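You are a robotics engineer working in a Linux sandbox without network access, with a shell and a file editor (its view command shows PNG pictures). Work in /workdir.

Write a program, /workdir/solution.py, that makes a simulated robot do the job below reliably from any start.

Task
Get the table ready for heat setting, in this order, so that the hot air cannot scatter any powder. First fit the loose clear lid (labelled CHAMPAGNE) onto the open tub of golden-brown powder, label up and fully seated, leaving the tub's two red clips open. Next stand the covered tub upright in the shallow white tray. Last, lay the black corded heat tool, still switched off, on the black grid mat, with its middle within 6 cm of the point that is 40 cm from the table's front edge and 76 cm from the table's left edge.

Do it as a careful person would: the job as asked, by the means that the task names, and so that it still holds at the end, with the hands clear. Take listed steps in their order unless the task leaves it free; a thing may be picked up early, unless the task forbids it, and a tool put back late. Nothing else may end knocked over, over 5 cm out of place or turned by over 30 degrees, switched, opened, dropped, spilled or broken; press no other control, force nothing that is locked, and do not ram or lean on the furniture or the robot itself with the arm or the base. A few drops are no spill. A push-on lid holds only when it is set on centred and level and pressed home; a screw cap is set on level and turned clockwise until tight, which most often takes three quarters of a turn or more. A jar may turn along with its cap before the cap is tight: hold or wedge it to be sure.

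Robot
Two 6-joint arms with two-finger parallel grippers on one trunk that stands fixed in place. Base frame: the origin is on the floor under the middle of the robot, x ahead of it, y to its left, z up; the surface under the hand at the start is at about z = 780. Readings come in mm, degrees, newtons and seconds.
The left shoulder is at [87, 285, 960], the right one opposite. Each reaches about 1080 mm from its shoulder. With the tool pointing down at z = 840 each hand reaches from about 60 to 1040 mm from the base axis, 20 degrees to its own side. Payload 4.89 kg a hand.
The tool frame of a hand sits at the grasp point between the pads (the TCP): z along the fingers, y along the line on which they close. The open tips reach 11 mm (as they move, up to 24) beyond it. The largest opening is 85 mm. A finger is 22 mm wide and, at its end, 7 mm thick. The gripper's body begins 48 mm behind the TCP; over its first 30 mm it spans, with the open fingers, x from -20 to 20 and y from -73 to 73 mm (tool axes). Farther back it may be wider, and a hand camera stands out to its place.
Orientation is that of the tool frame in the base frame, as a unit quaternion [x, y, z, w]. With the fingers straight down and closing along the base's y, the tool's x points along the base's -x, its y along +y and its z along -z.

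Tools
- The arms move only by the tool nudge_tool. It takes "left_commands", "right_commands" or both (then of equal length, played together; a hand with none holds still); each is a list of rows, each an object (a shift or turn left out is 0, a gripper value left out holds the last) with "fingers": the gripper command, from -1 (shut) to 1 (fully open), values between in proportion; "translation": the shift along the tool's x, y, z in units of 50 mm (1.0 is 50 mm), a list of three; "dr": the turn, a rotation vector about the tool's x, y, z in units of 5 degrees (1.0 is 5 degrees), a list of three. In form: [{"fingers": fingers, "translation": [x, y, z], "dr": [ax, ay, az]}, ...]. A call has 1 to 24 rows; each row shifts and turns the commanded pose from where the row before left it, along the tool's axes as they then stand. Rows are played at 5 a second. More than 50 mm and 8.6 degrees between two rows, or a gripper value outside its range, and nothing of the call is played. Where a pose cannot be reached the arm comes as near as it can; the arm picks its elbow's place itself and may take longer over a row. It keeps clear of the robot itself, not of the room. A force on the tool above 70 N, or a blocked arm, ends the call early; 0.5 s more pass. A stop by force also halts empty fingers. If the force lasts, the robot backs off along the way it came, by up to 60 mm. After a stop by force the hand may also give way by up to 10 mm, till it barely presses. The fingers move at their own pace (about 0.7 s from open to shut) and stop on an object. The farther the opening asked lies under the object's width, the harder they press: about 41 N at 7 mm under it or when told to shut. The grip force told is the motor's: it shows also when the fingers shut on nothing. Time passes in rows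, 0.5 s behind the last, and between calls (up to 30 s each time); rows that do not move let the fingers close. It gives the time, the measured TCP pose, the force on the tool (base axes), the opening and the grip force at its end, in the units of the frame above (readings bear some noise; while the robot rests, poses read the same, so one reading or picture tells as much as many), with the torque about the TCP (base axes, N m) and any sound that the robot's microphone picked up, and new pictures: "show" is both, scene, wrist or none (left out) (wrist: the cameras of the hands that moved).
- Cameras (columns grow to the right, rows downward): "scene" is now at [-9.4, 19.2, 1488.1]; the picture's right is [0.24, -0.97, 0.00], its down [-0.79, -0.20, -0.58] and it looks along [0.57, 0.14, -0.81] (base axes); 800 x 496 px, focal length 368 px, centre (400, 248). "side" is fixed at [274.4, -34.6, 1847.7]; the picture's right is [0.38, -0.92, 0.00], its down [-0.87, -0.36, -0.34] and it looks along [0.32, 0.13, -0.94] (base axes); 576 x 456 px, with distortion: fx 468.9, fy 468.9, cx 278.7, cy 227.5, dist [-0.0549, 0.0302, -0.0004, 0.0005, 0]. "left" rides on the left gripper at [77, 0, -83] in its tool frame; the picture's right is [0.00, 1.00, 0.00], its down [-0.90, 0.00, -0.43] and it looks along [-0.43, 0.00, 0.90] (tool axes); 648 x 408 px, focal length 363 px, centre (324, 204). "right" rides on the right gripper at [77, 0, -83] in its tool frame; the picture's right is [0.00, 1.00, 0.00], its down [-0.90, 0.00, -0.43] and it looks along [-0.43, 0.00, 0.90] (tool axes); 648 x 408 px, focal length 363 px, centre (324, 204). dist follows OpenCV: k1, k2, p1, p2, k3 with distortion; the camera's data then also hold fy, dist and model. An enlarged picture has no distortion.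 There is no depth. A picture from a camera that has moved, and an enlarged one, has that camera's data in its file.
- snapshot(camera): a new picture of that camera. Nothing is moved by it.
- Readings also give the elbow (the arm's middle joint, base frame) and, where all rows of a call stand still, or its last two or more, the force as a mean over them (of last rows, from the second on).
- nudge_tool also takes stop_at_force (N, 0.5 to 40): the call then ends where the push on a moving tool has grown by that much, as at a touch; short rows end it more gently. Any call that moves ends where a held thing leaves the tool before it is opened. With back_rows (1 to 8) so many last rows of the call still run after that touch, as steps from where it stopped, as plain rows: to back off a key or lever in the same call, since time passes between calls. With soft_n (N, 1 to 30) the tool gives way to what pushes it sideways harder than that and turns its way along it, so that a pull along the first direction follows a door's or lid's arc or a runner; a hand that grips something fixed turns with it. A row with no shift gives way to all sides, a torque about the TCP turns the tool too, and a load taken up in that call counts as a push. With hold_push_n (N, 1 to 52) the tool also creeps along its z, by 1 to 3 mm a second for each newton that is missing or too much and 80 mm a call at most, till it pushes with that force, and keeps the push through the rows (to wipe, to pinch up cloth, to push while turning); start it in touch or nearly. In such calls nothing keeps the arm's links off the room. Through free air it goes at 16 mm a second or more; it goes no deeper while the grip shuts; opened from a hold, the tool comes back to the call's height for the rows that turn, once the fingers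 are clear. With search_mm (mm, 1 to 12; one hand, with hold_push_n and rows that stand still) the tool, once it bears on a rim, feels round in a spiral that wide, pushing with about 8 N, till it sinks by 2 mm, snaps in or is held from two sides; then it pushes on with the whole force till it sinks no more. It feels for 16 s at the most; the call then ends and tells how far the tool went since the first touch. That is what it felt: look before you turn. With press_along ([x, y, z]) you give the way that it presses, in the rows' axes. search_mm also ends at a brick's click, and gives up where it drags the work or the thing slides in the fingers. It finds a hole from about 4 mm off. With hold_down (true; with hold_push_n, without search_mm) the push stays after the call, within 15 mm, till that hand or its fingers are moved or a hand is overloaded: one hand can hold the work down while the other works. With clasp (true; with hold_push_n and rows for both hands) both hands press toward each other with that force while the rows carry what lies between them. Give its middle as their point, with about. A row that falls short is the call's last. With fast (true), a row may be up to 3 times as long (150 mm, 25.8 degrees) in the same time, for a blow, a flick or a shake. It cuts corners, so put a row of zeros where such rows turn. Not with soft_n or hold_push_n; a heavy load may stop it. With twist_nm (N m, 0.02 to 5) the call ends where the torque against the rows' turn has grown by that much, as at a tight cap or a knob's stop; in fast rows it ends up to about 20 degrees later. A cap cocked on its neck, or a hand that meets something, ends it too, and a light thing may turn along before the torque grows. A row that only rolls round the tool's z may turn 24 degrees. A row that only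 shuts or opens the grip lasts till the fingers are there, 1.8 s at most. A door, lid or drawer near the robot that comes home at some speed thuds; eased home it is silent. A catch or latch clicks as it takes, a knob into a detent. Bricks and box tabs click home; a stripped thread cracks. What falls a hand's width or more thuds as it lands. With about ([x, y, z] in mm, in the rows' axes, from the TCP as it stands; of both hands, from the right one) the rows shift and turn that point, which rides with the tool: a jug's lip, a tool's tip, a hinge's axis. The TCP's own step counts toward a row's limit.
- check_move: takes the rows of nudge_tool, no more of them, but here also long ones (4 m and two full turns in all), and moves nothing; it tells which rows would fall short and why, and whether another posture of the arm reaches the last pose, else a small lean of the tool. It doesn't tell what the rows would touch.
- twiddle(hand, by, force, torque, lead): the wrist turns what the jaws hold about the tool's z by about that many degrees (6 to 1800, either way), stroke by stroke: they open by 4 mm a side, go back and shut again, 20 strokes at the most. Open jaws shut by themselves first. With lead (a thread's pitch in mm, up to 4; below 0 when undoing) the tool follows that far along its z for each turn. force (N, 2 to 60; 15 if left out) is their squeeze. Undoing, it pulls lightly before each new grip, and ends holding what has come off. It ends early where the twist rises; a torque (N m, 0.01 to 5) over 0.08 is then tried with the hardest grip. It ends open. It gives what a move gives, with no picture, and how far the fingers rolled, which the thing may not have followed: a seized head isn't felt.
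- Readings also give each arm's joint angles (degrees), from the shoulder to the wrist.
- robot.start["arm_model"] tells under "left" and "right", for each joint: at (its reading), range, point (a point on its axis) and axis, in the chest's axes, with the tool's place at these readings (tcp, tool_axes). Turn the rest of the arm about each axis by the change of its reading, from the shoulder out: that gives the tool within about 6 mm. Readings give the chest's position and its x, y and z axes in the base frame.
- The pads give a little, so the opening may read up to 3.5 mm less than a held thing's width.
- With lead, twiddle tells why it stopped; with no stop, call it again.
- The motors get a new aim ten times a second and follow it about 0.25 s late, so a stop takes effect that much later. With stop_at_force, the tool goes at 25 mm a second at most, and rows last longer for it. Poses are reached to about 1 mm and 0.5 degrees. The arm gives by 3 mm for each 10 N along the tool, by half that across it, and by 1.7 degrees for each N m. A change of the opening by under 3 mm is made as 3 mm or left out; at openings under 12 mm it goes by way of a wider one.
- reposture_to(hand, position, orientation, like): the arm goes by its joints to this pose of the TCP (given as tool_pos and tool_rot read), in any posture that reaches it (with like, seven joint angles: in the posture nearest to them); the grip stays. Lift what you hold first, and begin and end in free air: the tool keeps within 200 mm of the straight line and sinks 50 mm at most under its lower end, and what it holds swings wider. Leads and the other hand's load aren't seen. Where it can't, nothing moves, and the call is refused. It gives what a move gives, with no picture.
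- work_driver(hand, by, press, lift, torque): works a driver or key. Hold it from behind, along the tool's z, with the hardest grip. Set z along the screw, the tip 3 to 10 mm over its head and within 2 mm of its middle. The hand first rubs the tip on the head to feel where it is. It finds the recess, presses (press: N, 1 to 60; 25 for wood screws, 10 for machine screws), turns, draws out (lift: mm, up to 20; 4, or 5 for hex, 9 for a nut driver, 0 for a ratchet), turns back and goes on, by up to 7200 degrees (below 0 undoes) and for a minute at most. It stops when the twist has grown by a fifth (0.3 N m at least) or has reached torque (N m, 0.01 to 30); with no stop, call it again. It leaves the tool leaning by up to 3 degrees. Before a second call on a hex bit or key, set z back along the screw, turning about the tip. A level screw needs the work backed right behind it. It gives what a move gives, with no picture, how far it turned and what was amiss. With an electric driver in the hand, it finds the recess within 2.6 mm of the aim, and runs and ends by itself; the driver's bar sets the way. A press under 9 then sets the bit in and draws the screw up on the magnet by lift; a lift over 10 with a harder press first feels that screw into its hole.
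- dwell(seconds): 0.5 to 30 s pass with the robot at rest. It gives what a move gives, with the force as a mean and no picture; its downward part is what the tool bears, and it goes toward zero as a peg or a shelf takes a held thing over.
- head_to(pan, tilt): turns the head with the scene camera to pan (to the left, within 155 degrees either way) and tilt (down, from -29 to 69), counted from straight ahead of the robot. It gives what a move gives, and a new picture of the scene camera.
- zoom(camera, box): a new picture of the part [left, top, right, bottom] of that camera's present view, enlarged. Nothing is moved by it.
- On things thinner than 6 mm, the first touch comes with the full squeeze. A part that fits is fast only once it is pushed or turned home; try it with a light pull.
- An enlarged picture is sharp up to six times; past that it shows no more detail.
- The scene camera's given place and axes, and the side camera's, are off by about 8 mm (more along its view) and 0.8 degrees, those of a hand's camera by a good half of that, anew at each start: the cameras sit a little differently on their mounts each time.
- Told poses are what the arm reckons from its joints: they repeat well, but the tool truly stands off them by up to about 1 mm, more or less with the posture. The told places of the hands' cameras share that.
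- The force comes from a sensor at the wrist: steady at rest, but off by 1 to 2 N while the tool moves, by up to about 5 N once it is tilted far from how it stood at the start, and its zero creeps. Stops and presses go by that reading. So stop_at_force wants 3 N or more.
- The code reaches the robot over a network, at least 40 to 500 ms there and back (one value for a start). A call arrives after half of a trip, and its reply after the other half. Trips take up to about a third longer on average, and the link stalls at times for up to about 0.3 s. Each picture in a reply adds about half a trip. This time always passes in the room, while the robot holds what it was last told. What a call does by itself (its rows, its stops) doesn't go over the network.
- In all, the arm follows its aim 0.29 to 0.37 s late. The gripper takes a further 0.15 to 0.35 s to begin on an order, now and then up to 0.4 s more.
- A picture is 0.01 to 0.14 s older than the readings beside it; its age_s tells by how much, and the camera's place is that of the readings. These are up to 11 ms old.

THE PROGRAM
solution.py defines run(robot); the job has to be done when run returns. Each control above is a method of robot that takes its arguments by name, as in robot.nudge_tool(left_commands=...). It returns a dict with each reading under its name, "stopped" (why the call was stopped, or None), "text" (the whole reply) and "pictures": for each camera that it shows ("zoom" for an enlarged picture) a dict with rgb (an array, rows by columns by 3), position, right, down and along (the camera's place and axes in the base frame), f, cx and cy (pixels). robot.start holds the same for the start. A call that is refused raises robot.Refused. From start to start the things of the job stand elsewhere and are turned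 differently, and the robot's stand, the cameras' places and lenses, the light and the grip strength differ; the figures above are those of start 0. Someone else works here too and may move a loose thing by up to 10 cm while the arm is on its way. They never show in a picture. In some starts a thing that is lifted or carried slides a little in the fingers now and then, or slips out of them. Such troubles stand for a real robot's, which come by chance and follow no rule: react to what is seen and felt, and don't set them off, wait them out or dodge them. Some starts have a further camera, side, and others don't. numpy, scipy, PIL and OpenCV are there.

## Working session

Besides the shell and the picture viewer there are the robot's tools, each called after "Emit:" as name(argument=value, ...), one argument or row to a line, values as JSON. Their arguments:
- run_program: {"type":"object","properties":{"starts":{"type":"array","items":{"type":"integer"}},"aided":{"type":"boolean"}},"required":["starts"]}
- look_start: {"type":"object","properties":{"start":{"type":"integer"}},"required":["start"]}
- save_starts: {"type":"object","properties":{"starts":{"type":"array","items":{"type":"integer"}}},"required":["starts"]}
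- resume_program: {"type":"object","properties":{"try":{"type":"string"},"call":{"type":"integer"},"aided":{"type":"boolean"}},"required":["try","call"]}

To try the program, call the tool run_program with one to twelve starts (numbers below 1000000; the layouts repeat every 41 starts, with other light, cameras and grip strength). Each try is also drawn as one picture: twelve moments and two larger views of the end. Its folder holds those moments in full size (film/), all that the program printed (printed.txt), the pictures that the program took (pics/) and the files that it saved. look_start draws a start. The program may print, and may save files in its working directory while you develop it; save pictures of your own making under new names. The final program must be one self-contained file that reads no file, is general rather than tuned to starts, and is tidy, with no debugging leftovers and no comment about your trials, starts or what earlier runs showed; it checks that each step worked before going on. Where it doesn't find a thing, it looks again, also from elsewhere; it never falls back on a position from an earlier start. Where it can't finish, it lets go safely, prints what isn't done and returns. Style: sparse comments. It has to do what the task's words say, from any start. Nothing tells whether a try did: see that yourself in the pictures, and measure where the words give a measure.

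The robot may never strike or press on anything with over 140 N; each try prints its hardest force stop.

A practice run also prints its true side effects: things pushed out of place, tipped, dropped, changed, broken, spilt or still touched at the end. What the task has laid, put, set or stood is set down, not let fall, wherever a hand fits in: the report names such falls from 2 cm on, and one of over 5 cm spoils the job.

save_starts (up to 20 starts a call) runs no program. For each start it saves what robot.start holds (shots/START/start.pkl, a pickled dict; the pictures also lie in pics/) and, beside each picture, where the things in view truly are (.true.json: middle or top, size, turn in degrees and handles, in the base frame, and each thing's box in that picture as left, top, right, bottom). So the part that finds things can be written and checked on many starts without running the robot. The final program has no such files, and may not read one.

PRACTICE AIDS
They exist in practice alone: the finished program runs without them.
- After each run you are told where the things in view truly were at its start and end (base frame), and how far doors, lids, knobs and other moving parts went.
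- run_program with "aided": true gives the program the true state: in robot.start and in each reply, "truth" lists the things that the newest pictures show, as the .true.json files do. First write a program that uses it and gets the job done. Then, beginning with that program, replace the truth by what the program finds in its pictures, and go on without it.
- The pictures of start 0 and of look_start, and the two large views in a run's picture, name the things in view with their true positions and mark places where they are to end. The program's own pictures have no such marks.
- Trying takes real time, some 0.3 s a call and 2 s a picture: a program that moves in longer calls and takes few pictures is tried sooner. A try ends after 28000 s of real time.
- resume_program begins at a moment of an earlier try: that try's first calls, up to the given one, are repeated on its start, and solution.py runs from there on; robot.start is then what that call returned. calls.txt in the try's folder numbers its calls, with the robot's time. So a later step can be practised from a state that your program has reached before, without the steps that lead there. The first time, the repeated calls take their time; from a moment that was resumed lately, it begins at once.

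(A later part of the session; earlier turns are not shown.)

Emit:
run_program(
  starts=[8,40,1020,28,21,1022,29,1],
)

```text
start 8: the program ran to its end; ended at 278 s after 139 calls; force stops 0; side effects: none; picture: runs/016_start8/film.png
truly, at the start (base frame, mm): champagne powder tub middle [998.0, 122.0, 807.0], turned 96.0 degrees; powder catch tray middle [431.0, 500.0, 791.0], turned 132.0 degrees; heat tool middle [823.0, -495.0, 805.0], turned 37.0 degrees; glass mat top [740.0, 245.0, 786.0], turned -90.0 degrees; thank you stamp middle [700.0, 469.0, 788.0], turned -90.0 degrees; big dandelion stamp middle [729.0, 419.0, 788.0], turned -90.0 degrees; second dandelion stamp middle [730.0, 438.0, 788.0], turned -90.0 degrees; love stamp middle [718.0, 477.0, 788.0], turned -90.0 degrees; hello stamp middle [739.0, 491.0, 788.0], turned -90.0 degrees; clear stamp sheet middle [758.0, 467.0, 786.0], turned -66.0 degrees; wish stamp middle [776.0, 501.0, 788.0], turned -90.0 degrees; champagne tub lid middle [520.0, 0.0, 786.0], turned -65.0 degrees; powder spoon middle [650.0, -185.0, 787.0], turned 82.0 degrees; blank black card middle [665.0, 585.0, 780.0], its own corners [[630.0, 624.0, 780.0], [634.0, 542.0, 780.0], [700.0, 546.0, 780.0], [696.0, 628.0, 780.0]], 100% lying open; flower mug sticker middle [842.0, 368.0, 788.0], turned -90.0 degrees; sage ink lid middle [770.0, 585.0, 793.0], turned -85.0 degrees
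truly, at the end (base frame, mm): champagne powder tub middle [429.0, 499.0, 805.0], turned 43.0 degrees; powder catch tray middle [431.0, 500.0, 791.0], turned 132.0 degrees; heat tool middle [751.0, 237.0, 811.0], turned -76.0 degrees; glass mat top [740.0, 245.0, 786.0], turned -90.0 degrees; right clip middle [468.0, 534.0, 814.0], turned to 96.0 degrees (shut 0.0, open 95.0); champagne tub lid middle [429.0, 499.0, 823.0], turned -138.0 degrees; kraft gift tag middle [660.0, 815.0, 780.0], its own corners [[635.0, 841.0, 780.0], [640.0, 771.0, 780.0], [686.0, 775.0, 780.0], [681.0, 845.0, 780.0]], 100% lying open; blank cream card middle [665.0, 700.0, 780.0], its own corners [[635.0, 747.0, 780.0], [629.0, 657.0, 780.0], [695.0, 653.0, 780.0], [701.0, 743.0, 780.0]], 100% lying open; white gift tag middle [660.0, 925.0, 780.0], its own corners [[640.0, 955.0, 780.0], [633.0, 885.0, 780.0], [679.0, 881.0, 780.0], [685.0, 951.0, 780.0]], 100% lying open; fine brush middle [635.0, -360.0, 785.0], turned -88.0 degrees; left clip middle [391.0, 464.0, 820.0], turned to 64.1 degrees (shut 0.0, open 95.0); blank black card middle [665.0, 585.0, 780.0], its own corners [[630.0, 624.0, 780.0], [634.0, 542.0, 780.0], [700.0, 546.0, 780.0], [696.0, 628.0, 780.0]], 100% lying open
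truly, parts that move: right clip turns from 0 (shut) to 95 (open) degrees: 96 at the start, 96 to 96 on the way, 96 at the end; left clip turns from 0 (shut) to 95 (open) degrees: 62 at the start, 62 to 64.1 on the way, 64.1 at the end; buttons tub left clip turns from 0 (shut) to 95 (open) degrees: -0 at the start, -0 to -0 on the way, -0 at the end; spare tub left clip turns from 0 (shut) to 95 (open) degrees: -0 at the start, -0 to -0 on the way, -0 at the end; buttons tub right clip turns from 0 (shut) to 95 (open) degrees: -0 at the start, -0 to -0 on the way, -0 at the end; spare tub right clip turns from 0 (shut) to 95 (open) degrees: -0 at the start, -0 to -0 on the way, -0 at the end; stamp cleaner spray trigger turns from 0 (shut) to 20 (open) degrees: -0 at the start, -0 to -0 on the way, -0 at the end; heat tool switch slides from 0 (shut) to 8 (open) mm: 0 at the start, 0 to 0 on the way, 0 at the end
Done.

start 40: the program ran to its end; ended at 238 s after 124 calls; force stops 0; side effects: none; picture: runs/016_start40/film.png
truly, at the start (base frame, mm): champagne powder tub middle [643.0, 244.0, 807.0], turned 132.0 degrees; powder catch tray middle [411.0, 465.0, 791.0], turned 117.0 degrees; heat tool middle [766.0, -447.0, 805.0], turned 54.0 degrees; glass mat top [690.0, 295.0, 786.0], turned -90.0 degrees; powder spoon middle [600.0, -135.0, 787.0], turned 82.0 degrees; right clip middle [608.0, 283.0, 816.0], turned to 96.0 degrees (shut 0.0, open 95.0); champagne tub lid middle [470.0, 50.0, 786.0], turned -65.0 degrees; big dandelion stamp middle [679.0, 469.0, 788.0], turned -90.0 degrees; second dandelion stamp middle [680.0, 488.0, 788.0], turned -90.0 degrees; thank you stamp middle [650.0, 519.0, 788.0], turned -90.0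 degrees; love stamp middle [668.0, 527.0, 788.0], turned -90.0 degrees; clear stamp sheet middle [708.0, 517.0, 786.0], turned -66.0 degrees; left clip middle [677.0, 206.0, 822.0], turned to 62.0 degrees (shut 0.0, open 95.0); hello stamp middle [689.0, 541.0, 788.0], turned -90.0 degrees; flower mug sticker middle [792.0, 418.0, 788.0], turned -90.0 degrees; wish stamp middle [726.0, 551.0, 788.0], turned -90.0 degrees
truly, at the end (base frame, mm): champagne powder tub middle [411.0, 467.0, 805.0], turned 28.0 degrees; powder catch tray middle [411.0, 465.0, 791.0], turned 117.0 degrees; heat tool middle [695.0, 294.0, 811.0], turned -72.0 degrees; glass mat top [690.0, 295.0, 786.0], turned -90.0 degrees; blank cream card middle [615.0, 750.0, 780.0], its own corners [[585.0, 797.0, 780.0], [579.0, 707.0, 780.0], [645.0, 703.0, 780.0], [651.0, 792.0, 780.0]], 100% lying open; kraft gift tag middle [610.0, 865.0, 780.0], its own corners [[585.0, 891.0, 780.0], [590.0, 821.0, 780.0], [636.0, 825.0, 780.0], [631.0, 894.0, 780.0]], 100% lying open; blank black card middle [615.0, 635.0, 780.0], its own corners [[580.0, 674.0, 780.0], [584.0, 592.0, 780.0], [650.0, 596.0, 780.0], [646.0, 678.0, 780.0]], 100% lying open; right clip middle [457.0, 491.0, 814.0], turned to 96.0 degrees (shut 0.0, open 95.0); white gift tag middle [610.0, 975.0, 780.0], its own corners [[590.0, 1005.0, 780.0], [584.0, 935.0, 780.0], [629.0, 931.0, 780.0], [636.0, 1001.0, 780.0]], 100% lying open; champagne tub lid middle [411.0, 467.0, 823.0], turned -152.0 degrees; thanks wood stamp middle [705.0, 860.0, 793.0], turned -84.0 degrees; coral ink lid middle [720.0, 750.0, 793.0], turned -94.0 degrees; coral ink pad middle [720.0, 750.0, 787.0], turned -94.0 degrees; fine brush middle [585.0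, -310.0, 785.0], turned -88.0 degrees
truly, parts that move: right clip turns from 0 (shut) to 95 (open) degrees: 96 at the start, 96 to 96 on the way, 96 at the end; left clip turns from 0 (shut) to 95 (open) degrees: 62 at the start, 62 to 63.6 on the way, 63.6 at the end; heat tool switch slides from 0 (shut) to 8 (open) mm: 0 at the start, 0 to 0 on the way, 0 at the end; stamp cleaner spray trigger turns from 0 (shut) to 20 (open) degrees: -0 at the start, -0 to -0 on the way, -0 at the end; spare tub left clip turns from 0 (shut) to 95 (open) degrees: -0 at the start, -0 to -0 on the way, -0 at the end; buttons tub left clip turns from 0 (shut) to 95 (open) degrees: -0 at the start, -0 to -0 on the way, -0 at the end
Done.

start 1020: the program ran to its end; ended at 320 s after 183 calls; force stops 0; side effects: none; picture: runs/016_start1020/film.png
truly, at the start (base frame, mm): champagne powder tub middle [1014.0, 149.0, 807.0], turned -108.0 degrees; powder catch tray middle [462.0, 260.0, 791.0], turned 40.0 degrees; heat tool middle [686.0, -428.0, 805.0], turned 93.0 degrees; glass mat top [740.0, 245.0, 786.0], turned -90.0 degrees; powder spoon middle [650.0, -185.0, 787.0], turned 82.0 degrees; fine brush middle [635.0, -360.0, 785.0], turned -88.0 degrees; heat tool switch middle [686.0, -425.0, 835.0], slid to 0.0 (shut 0.0, open 8.0); champagne tub lid middle [520.0, 0.0, 786.0], turned -65.0 degrees; big dandelion stamp middle [729.0, 419.0, 788.0], turned -90.0 degrees; thank you stamp middle [700.0, 469.0, 788.0], turned -90.0 degrees; second dandelion stamp middle [730.0, 438.0, 788.0], turned -90.0 degrees; love stamp middle [718.0, 477.0, 788.0], turned -90.0 degrees; clear ink lid middle [845.0, -185.0, 793.0], turned -86.0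 degrees; clear stamp sheet middle [758.0, 467.0, 786.0], turned -66.0 degrees; clear ink pad middle [845.0, -185.0, 787.0], turned -86.0 degrees; long acrylic block middle [835.0, -290.0, 789.0], turned -87.0 degrees
truly, at the end (base frame, mm): champagne powder tub middle [461.0, 258.0, 805.0], turned -51.0 degrees; powder catch tray middle [462.0, 260.0, 791.0], turned 40.0 degrees; heat tool middle [743.0, 256.0, 811.0], turned -69.0 degrees; glass mat top [740.0, 245.0, 786.0], turned -90.0 degrees; kraft gift tag middle [660.0, 815.0, 780.0], its own corners [[635.0, 841.0, 780.0], [640.0, 771.0, 780.0], [686.0, 775.0, 780.0], [681.0, 844.0, 780.0]], 100% lying open; blank cream card middle [665.0, 700.0, 780.0], its own corners [[635.0, 747.0, 780.0], [629.0, 657.0, 780.0], [695.0, 653.0, 780.0], [701.0, 742.0, 780.0]], 100% lying open; white gift tag middle [660.0, 925.0, 780.0], its own corners [[640.0, 955.0, 780.0], [634.0, 885.0, 780.0], [679.0, 881.0, 780.0], [686.0, 951.0, 780.0]], 100% lying open; fine brush middle [635.0, -360.0, 785.0], turned -88.0 degrees; blank black card middle [665.0, 585.0, 780.0], its own corners [[630.0, 624.0, 780.0], [634.0, 542.0, 780.0], [700.0, 546.0, 780.0], [696.0, 628.0, 780.0]], 100% lying open
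truly, parts that move: heat tool switch slides from 0 (shut) to 8 (open) mm: 0 at the start, 0 to 0 on the way, 0 at the end; right clip turns from 0 (shut) to 95 (open) degrees: 96 at the start, 96 to 96 on the way, 96 at the end; left clip turns from 0 (shut) to 95 (open) degrees: 62 at the start, 62 to 64.2 on the way, 64.2 at the end; buttons tub left clip turns from 0 (shut) to 95 (open) degrees: -0 at the start, -0 to -0 on the way, -0 at the end; spare tub left clip turns from 0 (shut) to 95 (open) degrees: -0 at the start, -0 to -0 on the way, -0 at the end; buttons tub right clip turns from 0 (shut) to 95 (open) degrees: -0 at the start, -0 to -0 on the way, -0 at the end; spare tub right clip turns from 0 (shut) to 95 (open) degrees: -0 at the start, -0 to -0 on the way, -0 at the end
SETBACK fit_lid the lid slipped out of the hand
Done.

start 28: the program ran to its end; ended at 289 s after 126 calls; force stops 0; side effects: none; picture: runs/016_start28/film.png
truly, at the start (base frame, mm): champagne powder tub middle [656.0, 53.0, 807.0], turned 149.0 degrees; powder catch tray middle [378.0, 182.0, 791.0], turned 98.0 degrees; heat tool middle [735.0, -465.0, 805.0], turned -19.0 degrees; glass mat top [690.0, 245.0, 786.0], turned -90.0 degrees; right clip middle [611.0, 80.0, 816.0], turned to 96.0 degrees (shut 0.0, open 95.0); fine brush middle [585.0, -360.0, 785.0], turned -88.0 degrees; heat tool switch middle [738.0, -466.0, 835.0], slid to 0.0 (shut 0.0, open 8.0); powder spoon middle [600.0, -185.0, 787.0], turned 82.0 degrees; long acrylic block middle [785.0, -290.0, 789.0], turned -87.0 degrees; birthday stamp middle [785.0, -290.0, 781.0], turned 93.0 degrees; clear ink lid middle [795.0, -185.0, 793.0], turned -86.0 degrees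; left clip middle [700.0, 27.0, 822.0], turned to 62.0 degrees (shut 0.0, open 95.0); clear ink pad middle [795.0, -185.0, 787.0], turned -86.0 degrees; champagne tub lid middle [470.0, 0.0, 786.0], turned -65.0 degrees; square acrylic block middle [865.0, -290.0, 786.0], turned -96.0 degrees; big dandelion stamp middle [679.0, 419.0, 788.0], turned -90.0 degrees
truly, at the end (base frame, mm): champagne powder tub middle [377.0, 183.0, 805.0], turned -173.0 degrees; powder catch tray middle [378.0, 182.0, 791.0], turned 98.0 degrees; heat tool middle [691.0, 246.0, 811.0], turned -72.0 degrees; glass mat top [690.0, 245.0, 786.0], turned -90.0 degrees; kraft gift tag middle [610.0, 815.0, 780.0], its own corners [[585.0, 841.0, 780.0], [590.0, 771.0, 780.0], [636.0, 775.0, 780.0], [631.0, 844.0, 780.0]], 100% lying open; blank cream card middle [615.0, 700.0, 780.0], its own corners [[585.0, 747.0, 780.0], [579.0, 657.0, 780.0], [645.0, 653.0, 780.0], [651.0, 742.0, 780.0]], 100% lying open; white gift tag middle [610.0, 925.0, 780.0], its own corners [[590.0, 955.0, 780.0], [584.0, 885.0, 780.0], [629.0, 881.0, 780.0], [636.0, 951.0, 780.0]], 100% lying open; fine brush middle [585.0, -360.0, 785.0], turned -88.0 degrees; thanks wood stamp middle [705.0, 810.0, 793.0], turned -84.0 degrees; blank black card middle [615.0, 585.0, 780.0], its own corners [[580.0, 624.0, 780.0], [584.0, 542.0, 780.0], [650.0, 546.0, 780.0], [646.0, 628.0, 780.0]], 100% lying open; coral ink lid middle [720.0, 700.0, 793.0], turned -94.0 degrees; handmade wood stamp middle [710.0, 900.0, 793.0], turned -98.0 degrees; coral ink pad middle [720.0, 700.0, 787.0], turned -94.0 degrees
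truly, parts that move: right clip turns from 0 (shut) to 95 (open) degrees: 96 at the start, 96 to 96 on the way, 96 at the end; heat tool switch slides from 0 (shut) to 8 (open) mm: 0 at the start, 0 to 0 on the way, 0 at the end; left clip turns from 0 (shut) to 95 (open) degrees: 62 at the start, 62 to 62 on the way, 62 at the end; stamp cleaner spray trigger turns from 0 (shut) to 20 (open) degrees: -0 at the start, -0 to -0 on the way, -0 at the end; buttons tub left clip turns from 0 (shut) to 95 (open) degrees: -0 at the start, -0 to -0 on the way, -0 at the end
Done.

start 21: the program ran to its end; ended at 2401 s after 984 calls; force stops 0; side effects: none; picture: runs/016_start21/film.png
truly, at the start (base frame, mm): champagne powder tub middle [720.0, 169.0, 807.0], turned 99.0 degrees; powder catch tray middle [464.0, 381.0, 791.0], turned -106.0 degrees; heat tool middle [775.0, -251.0, 805.0], turned -82.0 degrees; glass mat top [790.0, 295.0, 786.0], turned -90.0 degrees; powder spoon middle [700.0, -135.0, 787.0], turned 82.0 degrees; champagne tub lid middle [570.0, 50.0, 786.0], turned -65.0 degrees; heat tool switch middle [776.0, -254.0, 835.0], slid to 0.0 (shut 0.0, open 8.0); thank you stamp middle [750.0, 519.0, 788.0], turned -90.0 degrees; fine brush middle [685.0, -310.0, 785.0], turned -88.0 degrees; right clip middle [712.0, 221.0, 816.0], turned to 96.0 degrees (shut 0.0, open 95.0); love stamp middle [768.0, 527.0, 788.0], turned -90.0 degrees; big dandelion stamp middle [779.0, 469.0, 788.0], turned -90.0 degrees; second dandelion stamp middle [780.0, 488.0, 788.0], turned -90.0 degrees; hello stamp middle [789.0, 541.0, 788.0], turned -90.0 degrees; blank black card middle [715.0, 635.0, 780.0], its own corners [[680.0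, 674.0, 780.0], [684.0, 592.0, 780.0], [750.0, 596.0, 780.0], [746.0, 678.0, 780.0]], 100% lying open; left clip middle [728.0, 119.0, 822.0], turned to 62.0 degrees (shut 0.0, open 95.0)
truly, at the end (base frame, mm): champagne powder tub middle [464.0, 382.0, 805.0], turned -17.0 degrees; powder catch tray middle [464.0, 381.0, 791.0], turned -106.0 degrees; heat tool middle [789.0, 19.0, 811.0], turned -75.0 degrees; glass mat top [790.0, 295.0, 786.0], turned -90.0 degrees; blank cream card middle [715.0, 750.0, 780.0], its own corners [[685.0, 797.0, 780.0], [679.0, 707.0, 780.0], [745.0, 703.0, 780.0], [751.0, 792.0, 780.0]], 100% lying open; kraft gift tag middle [710.0, 865.0, 780.0], its own corners [[685.0, 891.0, 780.0], [690.0, 821.0, 780.0], [736.0, 825.0, 780.0], [731.0, 894.0, 780.0]], 100% lying open
truly, parts that move: heat tool switch slides from 0 (shut) to 8 (open) mm: 0 at the start, 0 to 0 on the way, 0 at the end; right clip turns from 0 (shut) to 95 (open) degrees: 96 at the start, 96 to 96 on the way, 96 at the end; left clip turns from 0 (shut) to 95 (open) degrees: 62 at the start, 62 to 66.6 on the way, 66.6 at the end; stamp cleaner spray trigger turns from 0 (shut) to 20 (open) degrees: -0 at the start, -0 to -0 on the way, -0 at the end; spare tub left clip turns from 0 (shut) to 95 (open) degrees: -0 at the start, -0 to -0 on the way, -0 at the end
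SETBACK stand_tub the tray is not where it was
SETBACK lay_tool the heat tool is not at its place
SETBACK lay_tool the heat tool is not at its place
SETBACK lay_tool the heat tool is not at its place
SETBACK lay_tool the heat tool is not at its place
SETBACK lay_tool the heat tool is not at its place
SETBACK lay_tool the heat tool is not at its place
SETBACK lay_tool the heat tool is not at its place
SETBACK lay_tool the heat tool is not at its place
SETBACK lay_tool the heat tool is not at its place
SETBACK lay_tool the heat tool is not at its place
SETBACK lay_tool the heat tool is not at its place
SETBACK lay_tool the heat tool is not where it was
Not done: laying the heat tool on the mat (the heat tool is not where it was).

start 1022: the program ran to its end; ended at 203 s after 112 calls; force stops 0; side effects: none; picture: runs/016_start1022/film.png
truly, at the start (base frame, mm): champagne powder tub middle [787.0, 98.0, 807.0], turned 155.0 degrees; powder catch tray middle [496.0, 371.0, 791.0], turned 79.0 degrees; heat tool middle [499.0, -219.0, 805.0], turned -144.0 degrees; glass mat top [740.0, 245.0, 786.0], turned -90.0 degrees; heat tool switch middle [497.0, -220.0, 835.0], slid to 0.0 (shut 0.0, open 8.0); champagne tub lid middle [520.0, 0.0, 786.0], turned -65.0 degrees; powder spoon middle [650.0, -185.0, 787.0], turned 82.0 degrees; thank you stamp middle [700.0, 469.0, 788.0], turned -90.0 degrees; big dandelion stamp middle [729.0, 419.0, 788.0], turned -90.0 degrees; love stamp middle [718.0, 477.0, 788.0], turned -90.0 degrees; second dandelion stamp middle [730.0, 438.0, 788.0], turned -90.0 degrees; clear stamp sheet middle [758.0, 467.0, 786.0], turned -66.0 degrees; blank black card middle [665.0, 585.0, 780.0], its own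 corners [[630.0, 624.0, 780.0], [634.0, 542.0, 780.0], [700.0, 546.0, 780.0], [696.0, 628.0, 780.0]], 100% lying open; fine brush middle [635.0, -360.0, 786.0], turned -88.0 degrees; right clip middle [739.0, 120.0, 816.0], turned to 96.0 degrees (shut 0.0, open 95.0); clear ink lid middle [845.0, -185.0, 793.0], turned -86.0 degrees
truly, at the end (base frame, mm): champagne powder tub middle [495.0, 372.0, 805.0], turned 168.0 degrees; powder catch tray middle [496.0, 371.0, 791.0], turned 79.0 degrees; heat tool middle [744.0, 241.0, 811.0], turned -75.0 degrees; glass mat top [740.0, 245.0, 786.0], turned -90.0 degrees; kraft gift tag middle [660.0, 815.0, 780.0], its own corners [[635.0, 841.0, 780.0], [640.0, 771.0, 780.0], [686.0, 775.0, 780.0], [681.0, 844.0, 780.0]], 100% lying open; blank cream card middle [665.0, 700.0, 780.0], its own corners [[635.0, 747.0, 780.0], [629.0, 657.0, 780.0], [695.0, 653.0, 780.0], [701.0, 742.0, 780.0]], 100% lying open; white gift tag middle [660.0, 925.0, 780.0], its own corners [[640.0, 955.0, 780.0], [634.0, 885.0, 780.0], [679.0, 881.0, 780.0], [686.0, 951.0, 780.0]], 100% lying open; fine brush middle [637.0, -360.0, 785.0], turned -88.0 degrees
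truly, parts that move: heat tool switch slides from 0 (shut) to 8 (open) mm: 0 at the start, 0 to 0 on the way, 0 at the end; right clip turns from 0 (shut) to 95 (open) degrees: 96 at the start, 96 to 96 on the way, 96 at the end; left clip turns from 0 (shut) to 95 (open) degrees: 62 at the start, 62 to 66.9 on the way, 66.9 at the end; buttons tub left clip turns from 0 (shut) to 95 (open) degrees: -0 at the start, -0 to -0 on the way, -0 at the end
Done.

start 29: the program ran to its end; ended at 474 s after 233 calls; force stops 0; side effects: none; picture: runs/016_start29/film.png
truly, at the start (base frame, mm): champagne powder tub middle [1054.0, 267.0, 807.0], turned -37.0 degrees; powder catch tray middle [537.0, 463.0, 791.0], turned -16.0 degrees; heat tool middle [533.0, -345.0, 805.0], turned 179.0 degrees; glass mat top [790.0, 245.0, 786.0], turned -90.0 degrees; champagne tub lid middle [570.0, 0.0, 786.0], turned -65.0 degrees; thank you stamp middle [750.0, 469.0, 788.0], turned -90.0 degrees; love stamp middle [768.0, 477.0, 788.0], turned -90.0 degrees; big dandelion stamp middle [779.0, 419.0, 788.0], turned -90.0 degrees; second dandelion stamp middle [780.0, 438.0, 788.0], turned -90.0 degrees; hello stamp middle [789.0, 491.0, 788.0], turned -90.0 degrees; powder spoon middle [700.0, -185.0, 787.0], turned 82.0 degrees; blank black card middle [715.0, 585.0, 780.0], its own corners [[680.0, 624.0, 780.0], [684.0, 542.0, 780.0], [750.0, 546.0, 780.0], [746.0, 628.0, 780.0]], 100% lying open; clear stamp sheet middle [808.0, 467.0, 786.0], turned -66.0 degrees; heat tool switch middle [530.0, -345.0, 835.0], slid to 0.0 (shut 0.0, open 8.0); wish stamp middle [826.0, 501.0, 788.0], turned -90.0 degrees; sage ink lid middle [820.0,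 585.0, 793.0], turned -85.0 degrees
truly, at the end (base frame, mm): champagne powder tub middle [536.0, 465.0, 805.0], turned -105.0 degrees; powder catch tray middle [537.0, 463.0, 791.0], turned -16.0 degrees; heat tool middle [795.0, 245.0, 811.0], turned -76.0 degrees; glass mat top [790.0, 245.0, 786.0], turned -90.0 degrees; left clip middle [549.0, 514.0, 820.0], turned to 62.7 degrees (shut 0.0, open 95.0); kraft gift tag middle [710.0, 815.0, 780.0], its own corners [[685.0, 841.0, 780.0], [690.0, 771.0, 780.0], [736.0, 775.0, 780.0], [731.0, 844.0, 780.0]], 100% lying open; champagne tub lid middle [536.0, 465.0, 823.0], turned -105.0 degrees; blank cream card middle [715.0, 700.0, 780.0], its own corners [[685.0, 747.0, 780.0], [679.0, 657.0, 780.0], [745.0, 653.0, 780.0], [751.0, 742.0, 780.0]], 100% lying open
truly, parts that move: heat tool switch slides from 0 (shut) to 8 (open) mm: 0 at the start, 0 to 0 on the way, 0 at the end; spare tub left clip turns from 0 (shut) to 95 (open) degrees: -0 at the start, -0 to -0 on the way, -0 at the end; stamp cleaner spray trigger turns from 0 (shut) to 20 (open) degrees: -0 at the start, -0 to -0 on the way, -0 at the end; left clip turns from 0 (shut) to 95 (open) degrees: 62 at the start, 62 to 62.7 on the way, 62.7 at the end; right clip turns from 0 (shut) to 95 (open) degrees: 96 at the start, 96 to 96 on the way, 96 at the end; buttons tub left clip turns from 0 (shut) to 95 (open) degrees: -0 at the start, -0 to -0 on the way, -0 at the end; buttons tub right clip turns from 0 (shut) to 95 (open) degrees: -0 at the start, -0 to -0 on the way, -0 at the end
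Done.

start 1: the program ran to its end; ended at 356 s after 160 calls; force stops 0; side effects: none; picture: runs/016_start1/film.png
truly, at the start (base frame, mm): champagne powder tub middle [1064.0, 140.0, 807.0], turned -50.0 degrees; powder catch tray middle [486.0, 410.0, 791.0], turned 167.0 degrees; heat tool middle [796.0, -352.0, 805.0], turned -97.0 degrees; glass mat top [790.0, 245.0, 786.0], turned -90.0 degrees; powder spoon middle [700.0, -185.0, 787.0], turned 82.0 degrees; heat tool switch middle [795.0, -355.0, 835.0], slid to 0.0 (shut 0.0, open 8.0); fine brush middle [685.0, -360.0, 785.0], turned -88.0 degrees; champagne tub lid middle [570.0, 0.0, 786.0], turned -65.0 degrees; clear ink lid middle [895.0, -185.0, 793.0], turned -86.0 degrees; clear ink pad middle [895.0, -185.0, 787.0], turned -86.0 degrees; long acrylic block middle [885.0, -290.0, 789.0], turned -87.0 degrees; big dandelion stamp middle [779.0, 419.0, 788.0], turned -90.0 degrees; birthday stamp middle [885.0, -290.0, 781.0], turned 93.0 degrees; second dandelion stamp middle [780.0, 438.0, 788.0], turned -90.0 degrees; love stamp middle [768.0, 477.0, 788.0], turned -90.0 degrees; clear stamp sheet middle [808.0, 467.0, 786.0], turned -66.0 degrees
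truly, at the end (base frame, mm): champagne powder tub middle [486.0, 412.0, 805.0], turned -102.0 degrees; powder catch tray middle [486.0, 410.0, 791.0], turned 167.0 degrees; heat tool middle [790.0, 237.0, 811.0], turned -75.0 degrees; glass mat top [790.0, 245.0, 786.0], turned -90.0 degrees; kraft gift tag middle [710.0, 815.0, 780.0], its own corners [[685.0, 841.0, 780.0], [690.0, 771.0, 780.0], [736.0, 775.0, 780.0], [731.0, 844.0, 780.0]], 100% lying open; left clip middle [496.0, 462.0, 820.0], turned to 62.6 degrees (shut 0.0, open 95.0); blank cream card middle [715.0, 700.0, 780.0], its own corners [[685.0, 747.0, 780.0], [679.0, 657.0, 780.0], [745.0, 653.0, 780.0], [751.0, 742.0, 780.0]], 100% lying open
truly, parts that move: heat tool switch slides from 0 (shut) to 8 (open) mm: 0 at the start, 0 to 0 on the way, 0 at the end; left clip turns from 0 (shut) to 95 (open) degrees: 62 at the start, 62 to 62.6 on the way, 62.6 at the end; right clip turns from 0 (shut) to 95 (open) degrees: 96 at the start, 96 to 96 on the way, 96 at the end; buttons tub left clip turns from 0 (shut) to 95 (open) degrees: -0 at the start, -0 to -0 on the way, -0 at the end; spare tub left clip turns from 0 (shut) to 95 (open) degrees: -0 at the start, -0 to -0 on the way, -0 at the end; buttons tub right clip turns from 0 (shut) to 95 (open) degrees: -0 at the start, -0 to -0 on the way, -0 at the end; spare tub right clip turns from 0 (shut) to 95 (open) degrees: -0 at the start, -0 to -0 on the way, -0 at the end; stamp cleaner spray trigger turns from 0 (shut) to 20 (open) degrees: -0 at the start, -0 to -0 on the way, -0 at the end
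Done.
```

```bash
cd /workdir && ls && ls tries 2>/dev/null | tail -30; cat src/c_job.py
```

```text
build.py
dev
pics
runs
shots
solution.py
src
start0
summ.py
v


# ---------------------------------------------------------------- the job

FROM_FRONT, FROM_LEFT = 400.0, 760.0
BACK_ROW = 720.0          # behind this, counted from the front edge, stand the tubs that are not meant
POWDERED_CARD = (170.0, -37.0, 0.0)   # on the mat, from the heat tool's place; a touch would smear it
LID_HEIGHT, RIM_HEIGHT, COVERED_HEIGHT = 12.0, 42.0, 45.0
LID_GRIP = 5.0            # the TCP over the lid's top
TOOL_GRIP = 33.0          # the grip behind the heat tool's middle, clear of its switch
TOOL_GRIP_Z = 815.0
CORD_YAW = -75.0          # the socket is at the table's back right
CORD_CLEAR_Z = 1150.0     # from here the cord hangs over the small things instead of sweeping them


def normal(thing):
    return turned(thing.yaw, thing.lean, thing.roll)[:, 2]


def tilt_of(thing):
    return np.hypot(thing.lean, thing.roll)


class Job:
    def __init__(self, robot):
        self.robot, self.last_seen, self.missed_at = robot, {}, {}
        self.left, self.right = (Arm(robot, side, self.last_seen) for side in ('left', 'right'))
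        self.scene = self.view = self.corner = self.goal = self.midway = self.lid_spot = None

    def use(self, arm):
        (self.right if arm is self.left else self.left).park()
        return arm

    def attempt(self, step, tries=12):
        for left in reversed(range(tries)):
            try:
                return step()
            except Setback as why:
                note('SETBACK', step.__name__, why)
                self.left.put_back()
                self.right.put_back()
                if not left:
                    raise DeadEnd(why)

    def expect(self, model, thing, in_sight):
        """Breaks off when a last look misses the thing, unless it has been found anew at that very place."""
        if not in_sight and apart(self.missed_at.get(model.name, (0, 0)), thing.at) > 6:
            self.missed_at[model.name] = thing.at
            raise Setback(f'the {model.name} is not where it was')

    def carry_low(self, arm, start, end, step):
        """Carries a thing from start to end at its present height, and not over the powdered card."""
        frame, offset = turned(heading(end - start)), at_height(arm.at - start, 0)
        ahead, beside, _ = (self.goal + POWDERED_CARD - start) @ frame
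        detour = at_height(start + frame @ (ahead, beside - np.copysign(125, beside), 0) + offset, arm.at[2])
        if 0 < ahead < apart(start, end) and abs(beside) < 115 and arm.reaches(detour, *arm.angles[:2]):
            note('detour', detour)
            arm.go(detour, step=step)
        arm.go(at_height(end + offset, arm.at[2]), step=step)

    # ------------------------------------------------------------ looking

    def overview(self):
        self.left.park()
        self.right.park()
        picture = self.robot.head_to(pan=0, tilt=48)['pictures']['scene']
        self.scene = dict(picture, gains=wood_gains(picture))

    def candidates(self, model):
        """Places on the table that look like the thing from the head, best first."""
        tried = []
        for _ in range(6):
            place = detect(model, self.scene, self.corner + (400, -900, 0), 800, shun=tried).at
            tried.append(place)
            if 0 < place[0] - self.corner[0] < BACK_ROW + 20 and 0 < self.corner[1] - place[1] < 1700:
                close = self.robot.zoom(camera='scene', box=box_around(self.scene, place, 300))['pictures']['zoom']
                seen = detect(model, dict(close, gains=self.scene['gains']), place, 60)
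                note('candidate', model.name, place, seen)
                if seen.score > model.least - 0.1:
                    yield seen.at

    def guesses(self, model):
        last = self.last_seen.get(model.name)
        if last is not None:
            yield from [last] * 3
        self.overview()
        yield from self.candidates(model)
        grid = [at_height(self.corner + (u, v, 0), model.z) for u in (130, 360, 590) for v in range(-450, -1600, -220)]
        yield from sorted(grid, key=lambda place: apart(place, self.midway if last is None else last))

    def pick_out_lid(self, arm, place):
        """The clear lid takes on the colours of whatever it lies on, so each likely spot is tried by its lines."""
        tried = []
        for model in (LID_LABEL, LID, LID_LABEL, LID_LABEL):
            seen = detect(model, self.view, place, 170, shun=tried)
            if seen.score > model.least:
                tried.append(seen.at)
                lid = fit_lid_lines(arm.zoom(self.view, seen.at), seen, 13, 28)
                note('spot', seen, lid)
                if lid.score > 0.42:
                    return lid
        return None

    def inspect(self, model, place, swing):
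        """A close look with a hand camera at what lies around a place."""
        for _ in range(3):
            arms = [self.right, self.left] if model is HEAT_TOOL and place[1] < -100 else [self.left, self.right]
            arm = next((arm for arm in arms if arm.view_pose(place, swing)), None)
            if arm is None:
                return None
            self.use(arm).travel(*arm.view_pose(place, swing))
            self.view = arm.picture()
            if model in (LID, COVERED_TUB):
                return self.pick_out_lid(arm, place)
            seen = detect(model, self.view, place, 170)
            note('inspect', model.name, place, seen)
            if seen.score < model.least - 0.15:
                return None
            if apart(seen.at, place) < 40:
                return seen if seen.score > model.least else None
            place = seen.at
        return None

    def find(self, model):
        """Each look comes from another side, so that no glare or finger hides the thing for good."""
        for place, swing in zip(self.guesses(model), cycle((0, 55, -55))):
            seen = self.inspect(model, place, swing)
            if seen and 0 < seen.at[0] - self.corner[0] < BACK_ROW:
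                self.last_seen[model.name] = seen.at
                return seen
        raise DeadEnd(f'the {model.name} was not found')

    def find_edge(self, model, places, radius):
        arm = self.use(self.left)
        for place in np.array(places, float):
            arm.travel(place + (70, -130, 340), 90, -10)
            seen = detect(model, arm.picture(), place, radius)
            note('edge', seen)
            if seen.score > model.least:
                return seen.at
        raise DeadEnd(f'the {model.name} was not found')

    def survey(self):
        """Measures the place for the heat tool from the table's edges and gets a first sight of the things."""
        self.overview()
        for arm in (self.left, self.right):
            arm.gains = wood_gains(arm.picture())
        note('gains', self.left.gains * 100, self.right.gains * 100, self.scene['gains'] * 100)
        places = [(x, y, TABLE_Z) for y in (950, 1100, 800) for x in (360, 260, 480)]
        self.corner = self.find_edge(TABLE_CORNER, places, 200)
        for model in (LID, TUB, TRAY, HEAT_TOOL):
            place = next(self.candidates(model), None)
            if place is not None:
                self.last_seen[model.name] = place
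        front = self.find_edge(TABLE_FRONT, [self.corner - (0, d, 0) for d in (1050, 850, 550, 350)], 60)
        along = (front - self.corner) / apart(front, self.corner)
        self.goal = at_height(self.corner + FROM_LEFT * along + FROM_FRONT * np.cross(UP, along), MAT_Z)
        self.midway = np.array([self.goal[0] - 10, 10, MAT_Z])
        note('goal', self.goal, self.corner, front)

    def measure_lid(self, lid):
        """The lid's pose from just above it."""
        arm = self.use(self.left)
        lid = arm.facing(lid)
        arm.travel(lid.at + 60 * normal(lid), lid.yaw, lid.lean, lid.roll)
        lid = fit_lid_lines(arm.picture(), lid, 9, 12)
        note('lid', lid)
        if lid.score < 0.45:
            raise Setback('the lid is not where it was')
        return lid

    def calibrate(self):
        """Seen with the hand turned both ways, the lid shows how far the camera sits off its place."""
        arm, fits = self.use(self.left), []
        arm.camera_error = None
        lid = self.find(LID)
        for side in SIGNS:
            arm.travel(at_height(lid.at, CLEAR_Z), arm.bearing(lid.at) + side * 90)
            fits.append(fit_lid_lines(arm.picture(), lid, 13, 10))
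        note('calibrate', fits)
        if min(fit.score for fit in fits) < 0.4:
            raise Setback('the lid is not where it was')
        self.lid_spot = at_height((fits[0].at + fits[1].at) / 2, TABLE_Z + LID_HEIGHT)
        arm.camera_error = arm.rotation.T @ (fits[1].at - self.lid_spot)
        if apart(self.measure_lid(lid._replace(at=self.lid_spot)).at, self.lid_spot) > 3:
            raise Setback('the lid has moved')

    # ------------------------------------------------------------ the lid

    def lift_by_lid(self, lid, model):
        """Takes the lid by its long sides and lifts it a little; True if the tub's red clips come with it."""
        arm = self.left
        arm.go(lid.at + 20 * normal(lid), lid.yaw, lid.lean, lid.roll, within=0.8)
        grip = lid.at + LID_GRIP * normal(lid)
        arm.feel(grip - arm.at)
        if np.linalg.norm(arm.at - grip) > 3:
            raise Setback('a finger came down on the lid')
        arm.take(model, 68, 74, 82)
        before = colour_maps(arm.picture())['red'] > 0.9
        arm.to_height(grip[2] + 25 + tilt_of(lid), step=6)
        after = colour_maps(arm.picture())['red'] > 0.9
        note('clips', (before & after).sum(), (before | after).sum())
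        if tilt_of(lid):
            arm.go(arm.at, lid.yaw, step=15)
        fast = (before & after).sum() > 0.5 * (before | after).sum() + 200
        arm.held, arm.came_from = (COVERED_TUB, grip) if fast else (LID, self.lid_spot)
        self.last_seen[arm.held.name] = lid.at
        return fast

    def choose_pinch(self, tub):
        """The most upright grip on an end wall or a corner of the tub that an arm reaches."""
        spots = [((49, 0, 0), 0), ((44, 28, 0), 45), ((44, -28, 0), -45)]
        options = []
        for arm, lean, end, (spot, facing) in product((self.left, self.right), range(0, 46, 5), (0, 180), spots):
            wall = tub.at + turned(tub.yaw + end) @ spot
            yaw = arm.nearest_yaw(wall, tub.yaw + facing + 90)
            rotation = attitude(yaw, lean)
            at = at_height(wall - rotation @ (lean / 4, 0, 24), MAT_Z + RIM_HEIGHT - 9 - (rotation @ (11, 0, 24))[2])
            if arm.reaches(at, yaw, lean, 8) and arm.reaches(at + UP * 40, yaw, lean, 8):
                options.append((lean + abs(facing) / 4 + 15 * (arm is self.right), arm, at, yaw, lean))
        if not options:
            raise DeadEnd('the tub is out of reach')
        return min(options, key=lambda option: option[0])[1:]

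    def fetch_tub(self, tub):
        """Brings the open tub nearer by its wall, level and just clear of the mat."""
        arm, at, yaw, lean = self.choose_pinch(tub)
        note('pinch', arm.side, at, yaw, lean)
        self.use(arm).grip(30)
        arm.travel(at + UP * 40, yaw, lean)
        self.expect(TUB, tub, still_there(TUB, arm.picture(), tub))
        if arm.lower(at[2]):
            raise Setback('a finger came down on the tub')
        arm.take(TUB, 0, -2, 14)
        spot = self.goal if arm is self.left else self.midway
        arm.to_height(at[2] + 24, step=5)
        self.carry_low(arm, tub.at, spot, step=15)
        arm.lower(at[2], force=12, step=2)
        arm.let_go()
        self.last_seen[TUB.name] = at_height(spot, TUB.z)

    def tub_within_reach(self):
        for _ in range(3):
            tub = self.find(TUB)
            if self.left.reaches(tub.at + UP * 90, spare=25):
                return tub
            self.fetch_tub(tub)
        raise Setback('the tub is still too far away')

    def measure_rim(self, tub):
        arm = self.use(self.left)
        rim = arm.facing(tub._replace(at=at_height(tub.at, MAT_Z + RIM_HEIGHT)))
        arm.travel(rim.at + UP * 36, rim.yaw)
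        rim = fit_lines(RIM_LINES, arm.picture(), rim, 9, 9, 8)
        note('rim', rim)
        if rim.score < 0.35:
            raise Setback('the tub is not where it was')
        return rim

    def aim_lid(self, rim):
        """Looks through the held lid from above the tub and gives the hand's pose that has the lid home."""
        arm = self.left
        arm.go(rim.at + UP * 70, rim.yaw, step=20)
        picture = arm.picture()
        again = fit_lines(RIM_LINES, picture, rim, 3, 1, 2)
        note('hover', again)
        self.expect(TUB, rim, again.score > 0.6 * rim.score or still_there(COVERED_TUB, picture, rim))
        lid = fit_lines(LID_LINES, picture, Sighting(arm.at - UP * 6, rim.yaw, 0), 10, 9, 5, 10, rounds=4)
        note('held', lid, arm.at, arm.angles)
        if lid.score < 0.35:
            raise Setback('the lid sits askew in the fingers')
        if tilt_of(lid) < 2.5:
            lid = fit_lines(LID_LINES, picture, lid._replace(lean=0.0, roll=0.0), 2, 2, 1)
        turn = turned(rim.yaw) @ turned(lid.yaw, lid.lean, lid.roll).T
        return rim.at + UP * (COVERED_HEIGHT - RIM_HEIGHT) + turn @ (arm.at - lid.at), arm.angles_of(turn @ arm.rotation)

    def seat_lid(self, rim):
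        """Feels whether the held lid enters the rim, and only then presses it home."""
        arm = self.left
        for u, v in [(0, 0), (0, 0), (1, 0), (-1, 0), (0, 1), (0, -1)]:
            home, angles = self.aim_lid(rim)
            arm.go(home + turned(rim.yaw) @ (1.6 * u, 1.6 * v, 15), *angles, step=20, within=0.5)
            arm.lower(home[2] + 2, force=5, step=1.5)
            note('touch', u, v, arm.at - home)
            if arm.at[2] < home[2] + 4.5:
                arm.heard_snap = False
                for _ in range(2):
                    if not arm.heard_snap:
                        arm.lower(arm.at[2] - 11, force=22, step=1)
                        note('press', arm.at - home, arm.heard_snap)
                arm.to_height(home[2], step=3)
                return arm.let_go()
            arm.to_height(home[2] + 15, step=5)
        raise Setback('the lid did not go onto the tub')

    def fit_lid(self):
        arm = self.left
        lid = self.find(LID)
        if lid.at[2] > MAT_Z + 25 or apart(lid.at, self.last_seen.get(TUB.name, self.goal)) < 125:
            fast = self.lift_by_lid(self.measure_lid(lid), LID)
            arm.put_back()
            if fast:
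                return
        rim = self.measure_rim(self.tub_within_reach())
        self.lift_by_lid(self.measure_lid(self.find(LID)), LID)
        arm.to_height(TABLE_Z + 50, step=10)
        if apart(arm.at, rim.at) > 150:
            self.carry_low(arm, arm.at, rim.at + (arm.at - rim.at) * 140 / apart(arm.at, rim.at), step=25)
        arm.to_height(rim.at[2] + 35, step=12)
        self.seat_lid(rim)
        lid = self.measure_lid(rim._replace(at=rim.at + UP * (COVERED_HEIGHT - RIM_HEIGHT)))
        if tilt_of(lid) or lid.at[2] > rim.at[2] + 8:
            raise Setback('the lid does not sit flat')
        self.last_seen[COVERED_TUB.name] = lid.at

    # ------------------------------------------------------------ the tray

    def tray_around(self, tub):
        """The tray, if the tub that has just been found stands in it or on it."""
        if apart(tub.at, self.last_seen.get(TRAY.name, (0, 0))) > 130:
            return None
        tray = detect(TRAY_RIM, self.view, tub.at, 110)
        note('tray around', tray)
        return tray if tray.score > TRAY_RIM.least else None

    def carry_tub(self, tray):
        arm = self.left
        floor = TABLE_Z + COVERED_HEIGHT + LID_GRIP + 3
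        tray = arm.facing(tray)
        arm.to_height(floor + 32, step=8)
        self.carry_low(arm, arm.at, tray.at - turned(tray.yaw) @ (22, 0, 0), step=20)
        arm.go(arm.at, tray.yaw, step=20)
        self.expect(TRAY, tray, still_there(TRAY_END, arm.picture(), tray))
        arm.go(at_height(tray.at, floor + 32), step=15, within=2)
        arm.lower(floor - 8, step=2)
        note('floor', arm.at)
        if arm.at[2] > floor + 10:
            raise Setback('the tub came down on the rim of the tray')
        arm.let_go()

    def stand_tub(self):
        for _ in range(5):
            tub = self.find(COVERED_TUB)
            tray = self.tray_around(tub) or self.find(TRAY)
            lid = self.measure_lid(tub)
            off = abs((lid.at - tray.at) @ turned(tray.yaw))
            note('off', off)
            if off[0] < 25 and off[1] < 20 and not tilt_of(lid) and abs(lid.at[2] - TABLE_Z - COVERED_HEIGHT) < 9:
                return
            if self.lift_by_lid(lid, COVERED_TUB):
                self.carry_tub(tray)
            else:
                self.left.put_back()
                self.attempt(self.fit_lid)
        raise Setback('the tub does not stand in the tray')

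    # ------------------------------------------------------------ the heat tool

    def carry_tool(self, tool):
        """Takes the heat tool to its place, or to where the other arm can take over."""
        grip = at_height(tool.at + turned(tool.yaw) @ (TOOL_GRIP, 0, 0), TOOL_GRIP_Z)
        arm = self.use(self.left if self.left.reaches(grip + UP * 80, spare=50) else self.right)
        place = (self.goal if arm is self.left else self.midway) + turned(CORD_YAW) @ (TOOL_GRIP, 0, 0)
        turn = wrap(CORD_YAW - tool.yaw)
        yaw = min((arm.nearest_yaw(grip, tool.yaw + end, 360) for end in (0, 180)),
                  key=lambda yaw: max(abs(yaw - arm.bearing(grip)), abs(yaw + turn - arm.bearing(place))))
        arm.grip(66)
        arm.travel(at_height(tool.at, CLEAR_Z), yaw)
        self.expect(HEAT_TOOL, tool, still_there(HEAT_TOOL_RING, arm.picture(), tool))
        arm.go(grip + UP * 50)
        if arm.lower(grip[2], step=5):
            raise Setback('a finger came down on the heat tool')
        arm.take(HEAT_TOOL, 33, 37, 50)
        arm.to_height(grip[2] + 55, step=12)
        for point, angle in ((at_height(grip, CORD_CLEAR_Z), yaw), (at_height(place, CORD_CLEAR_Z), yaw + turn)):
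            while not arm.reaches(point, spare=30):
                point = point + at_height(arm.base - point, 0) * 0.02
            arm.go(point, angle, step=25)
        arm.go(at_height(place, TOOL_GRIP_Z + 45), step=20)
        arm.lower(TOOL_GRIP_Z - 12, force=8)
        note('laid', arm.at)
        arm.let_go()

    def lay_tool(self):
        for _ in range(4):
            tool = self.find(HEAT_TOOL)
            if apart(tool.at, self.goal) < 30:
                return
            self.carry_tool(tool)
        raise Setback('the heat tool is not at its place')


def run(robot):
    job = Job(robot)
    steps = [(job.survey, 'measuring the table'), (job.calibrate, 'checking the camera'), (job.fit_lid, 'fitting the lid'),
             (job.stand_tub, 'standing the tub in the tray'), (job.lay_tool, 'laying the heat tool on the mat')]
    for done, (step, _) in enumerate(steps):
        try:
            job.attempt(step)
        except (DeadEnd, robot.Refused) as why:
            job.left.put_back()
            job.right.put_back()
            print(f'Not done: {", ".join(name for _, name in steps[done:])} ({why}).')
            break
    else:
        print('Done.')
    with suppress(Setback):
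        job.left.park()
        job.right.park()
```

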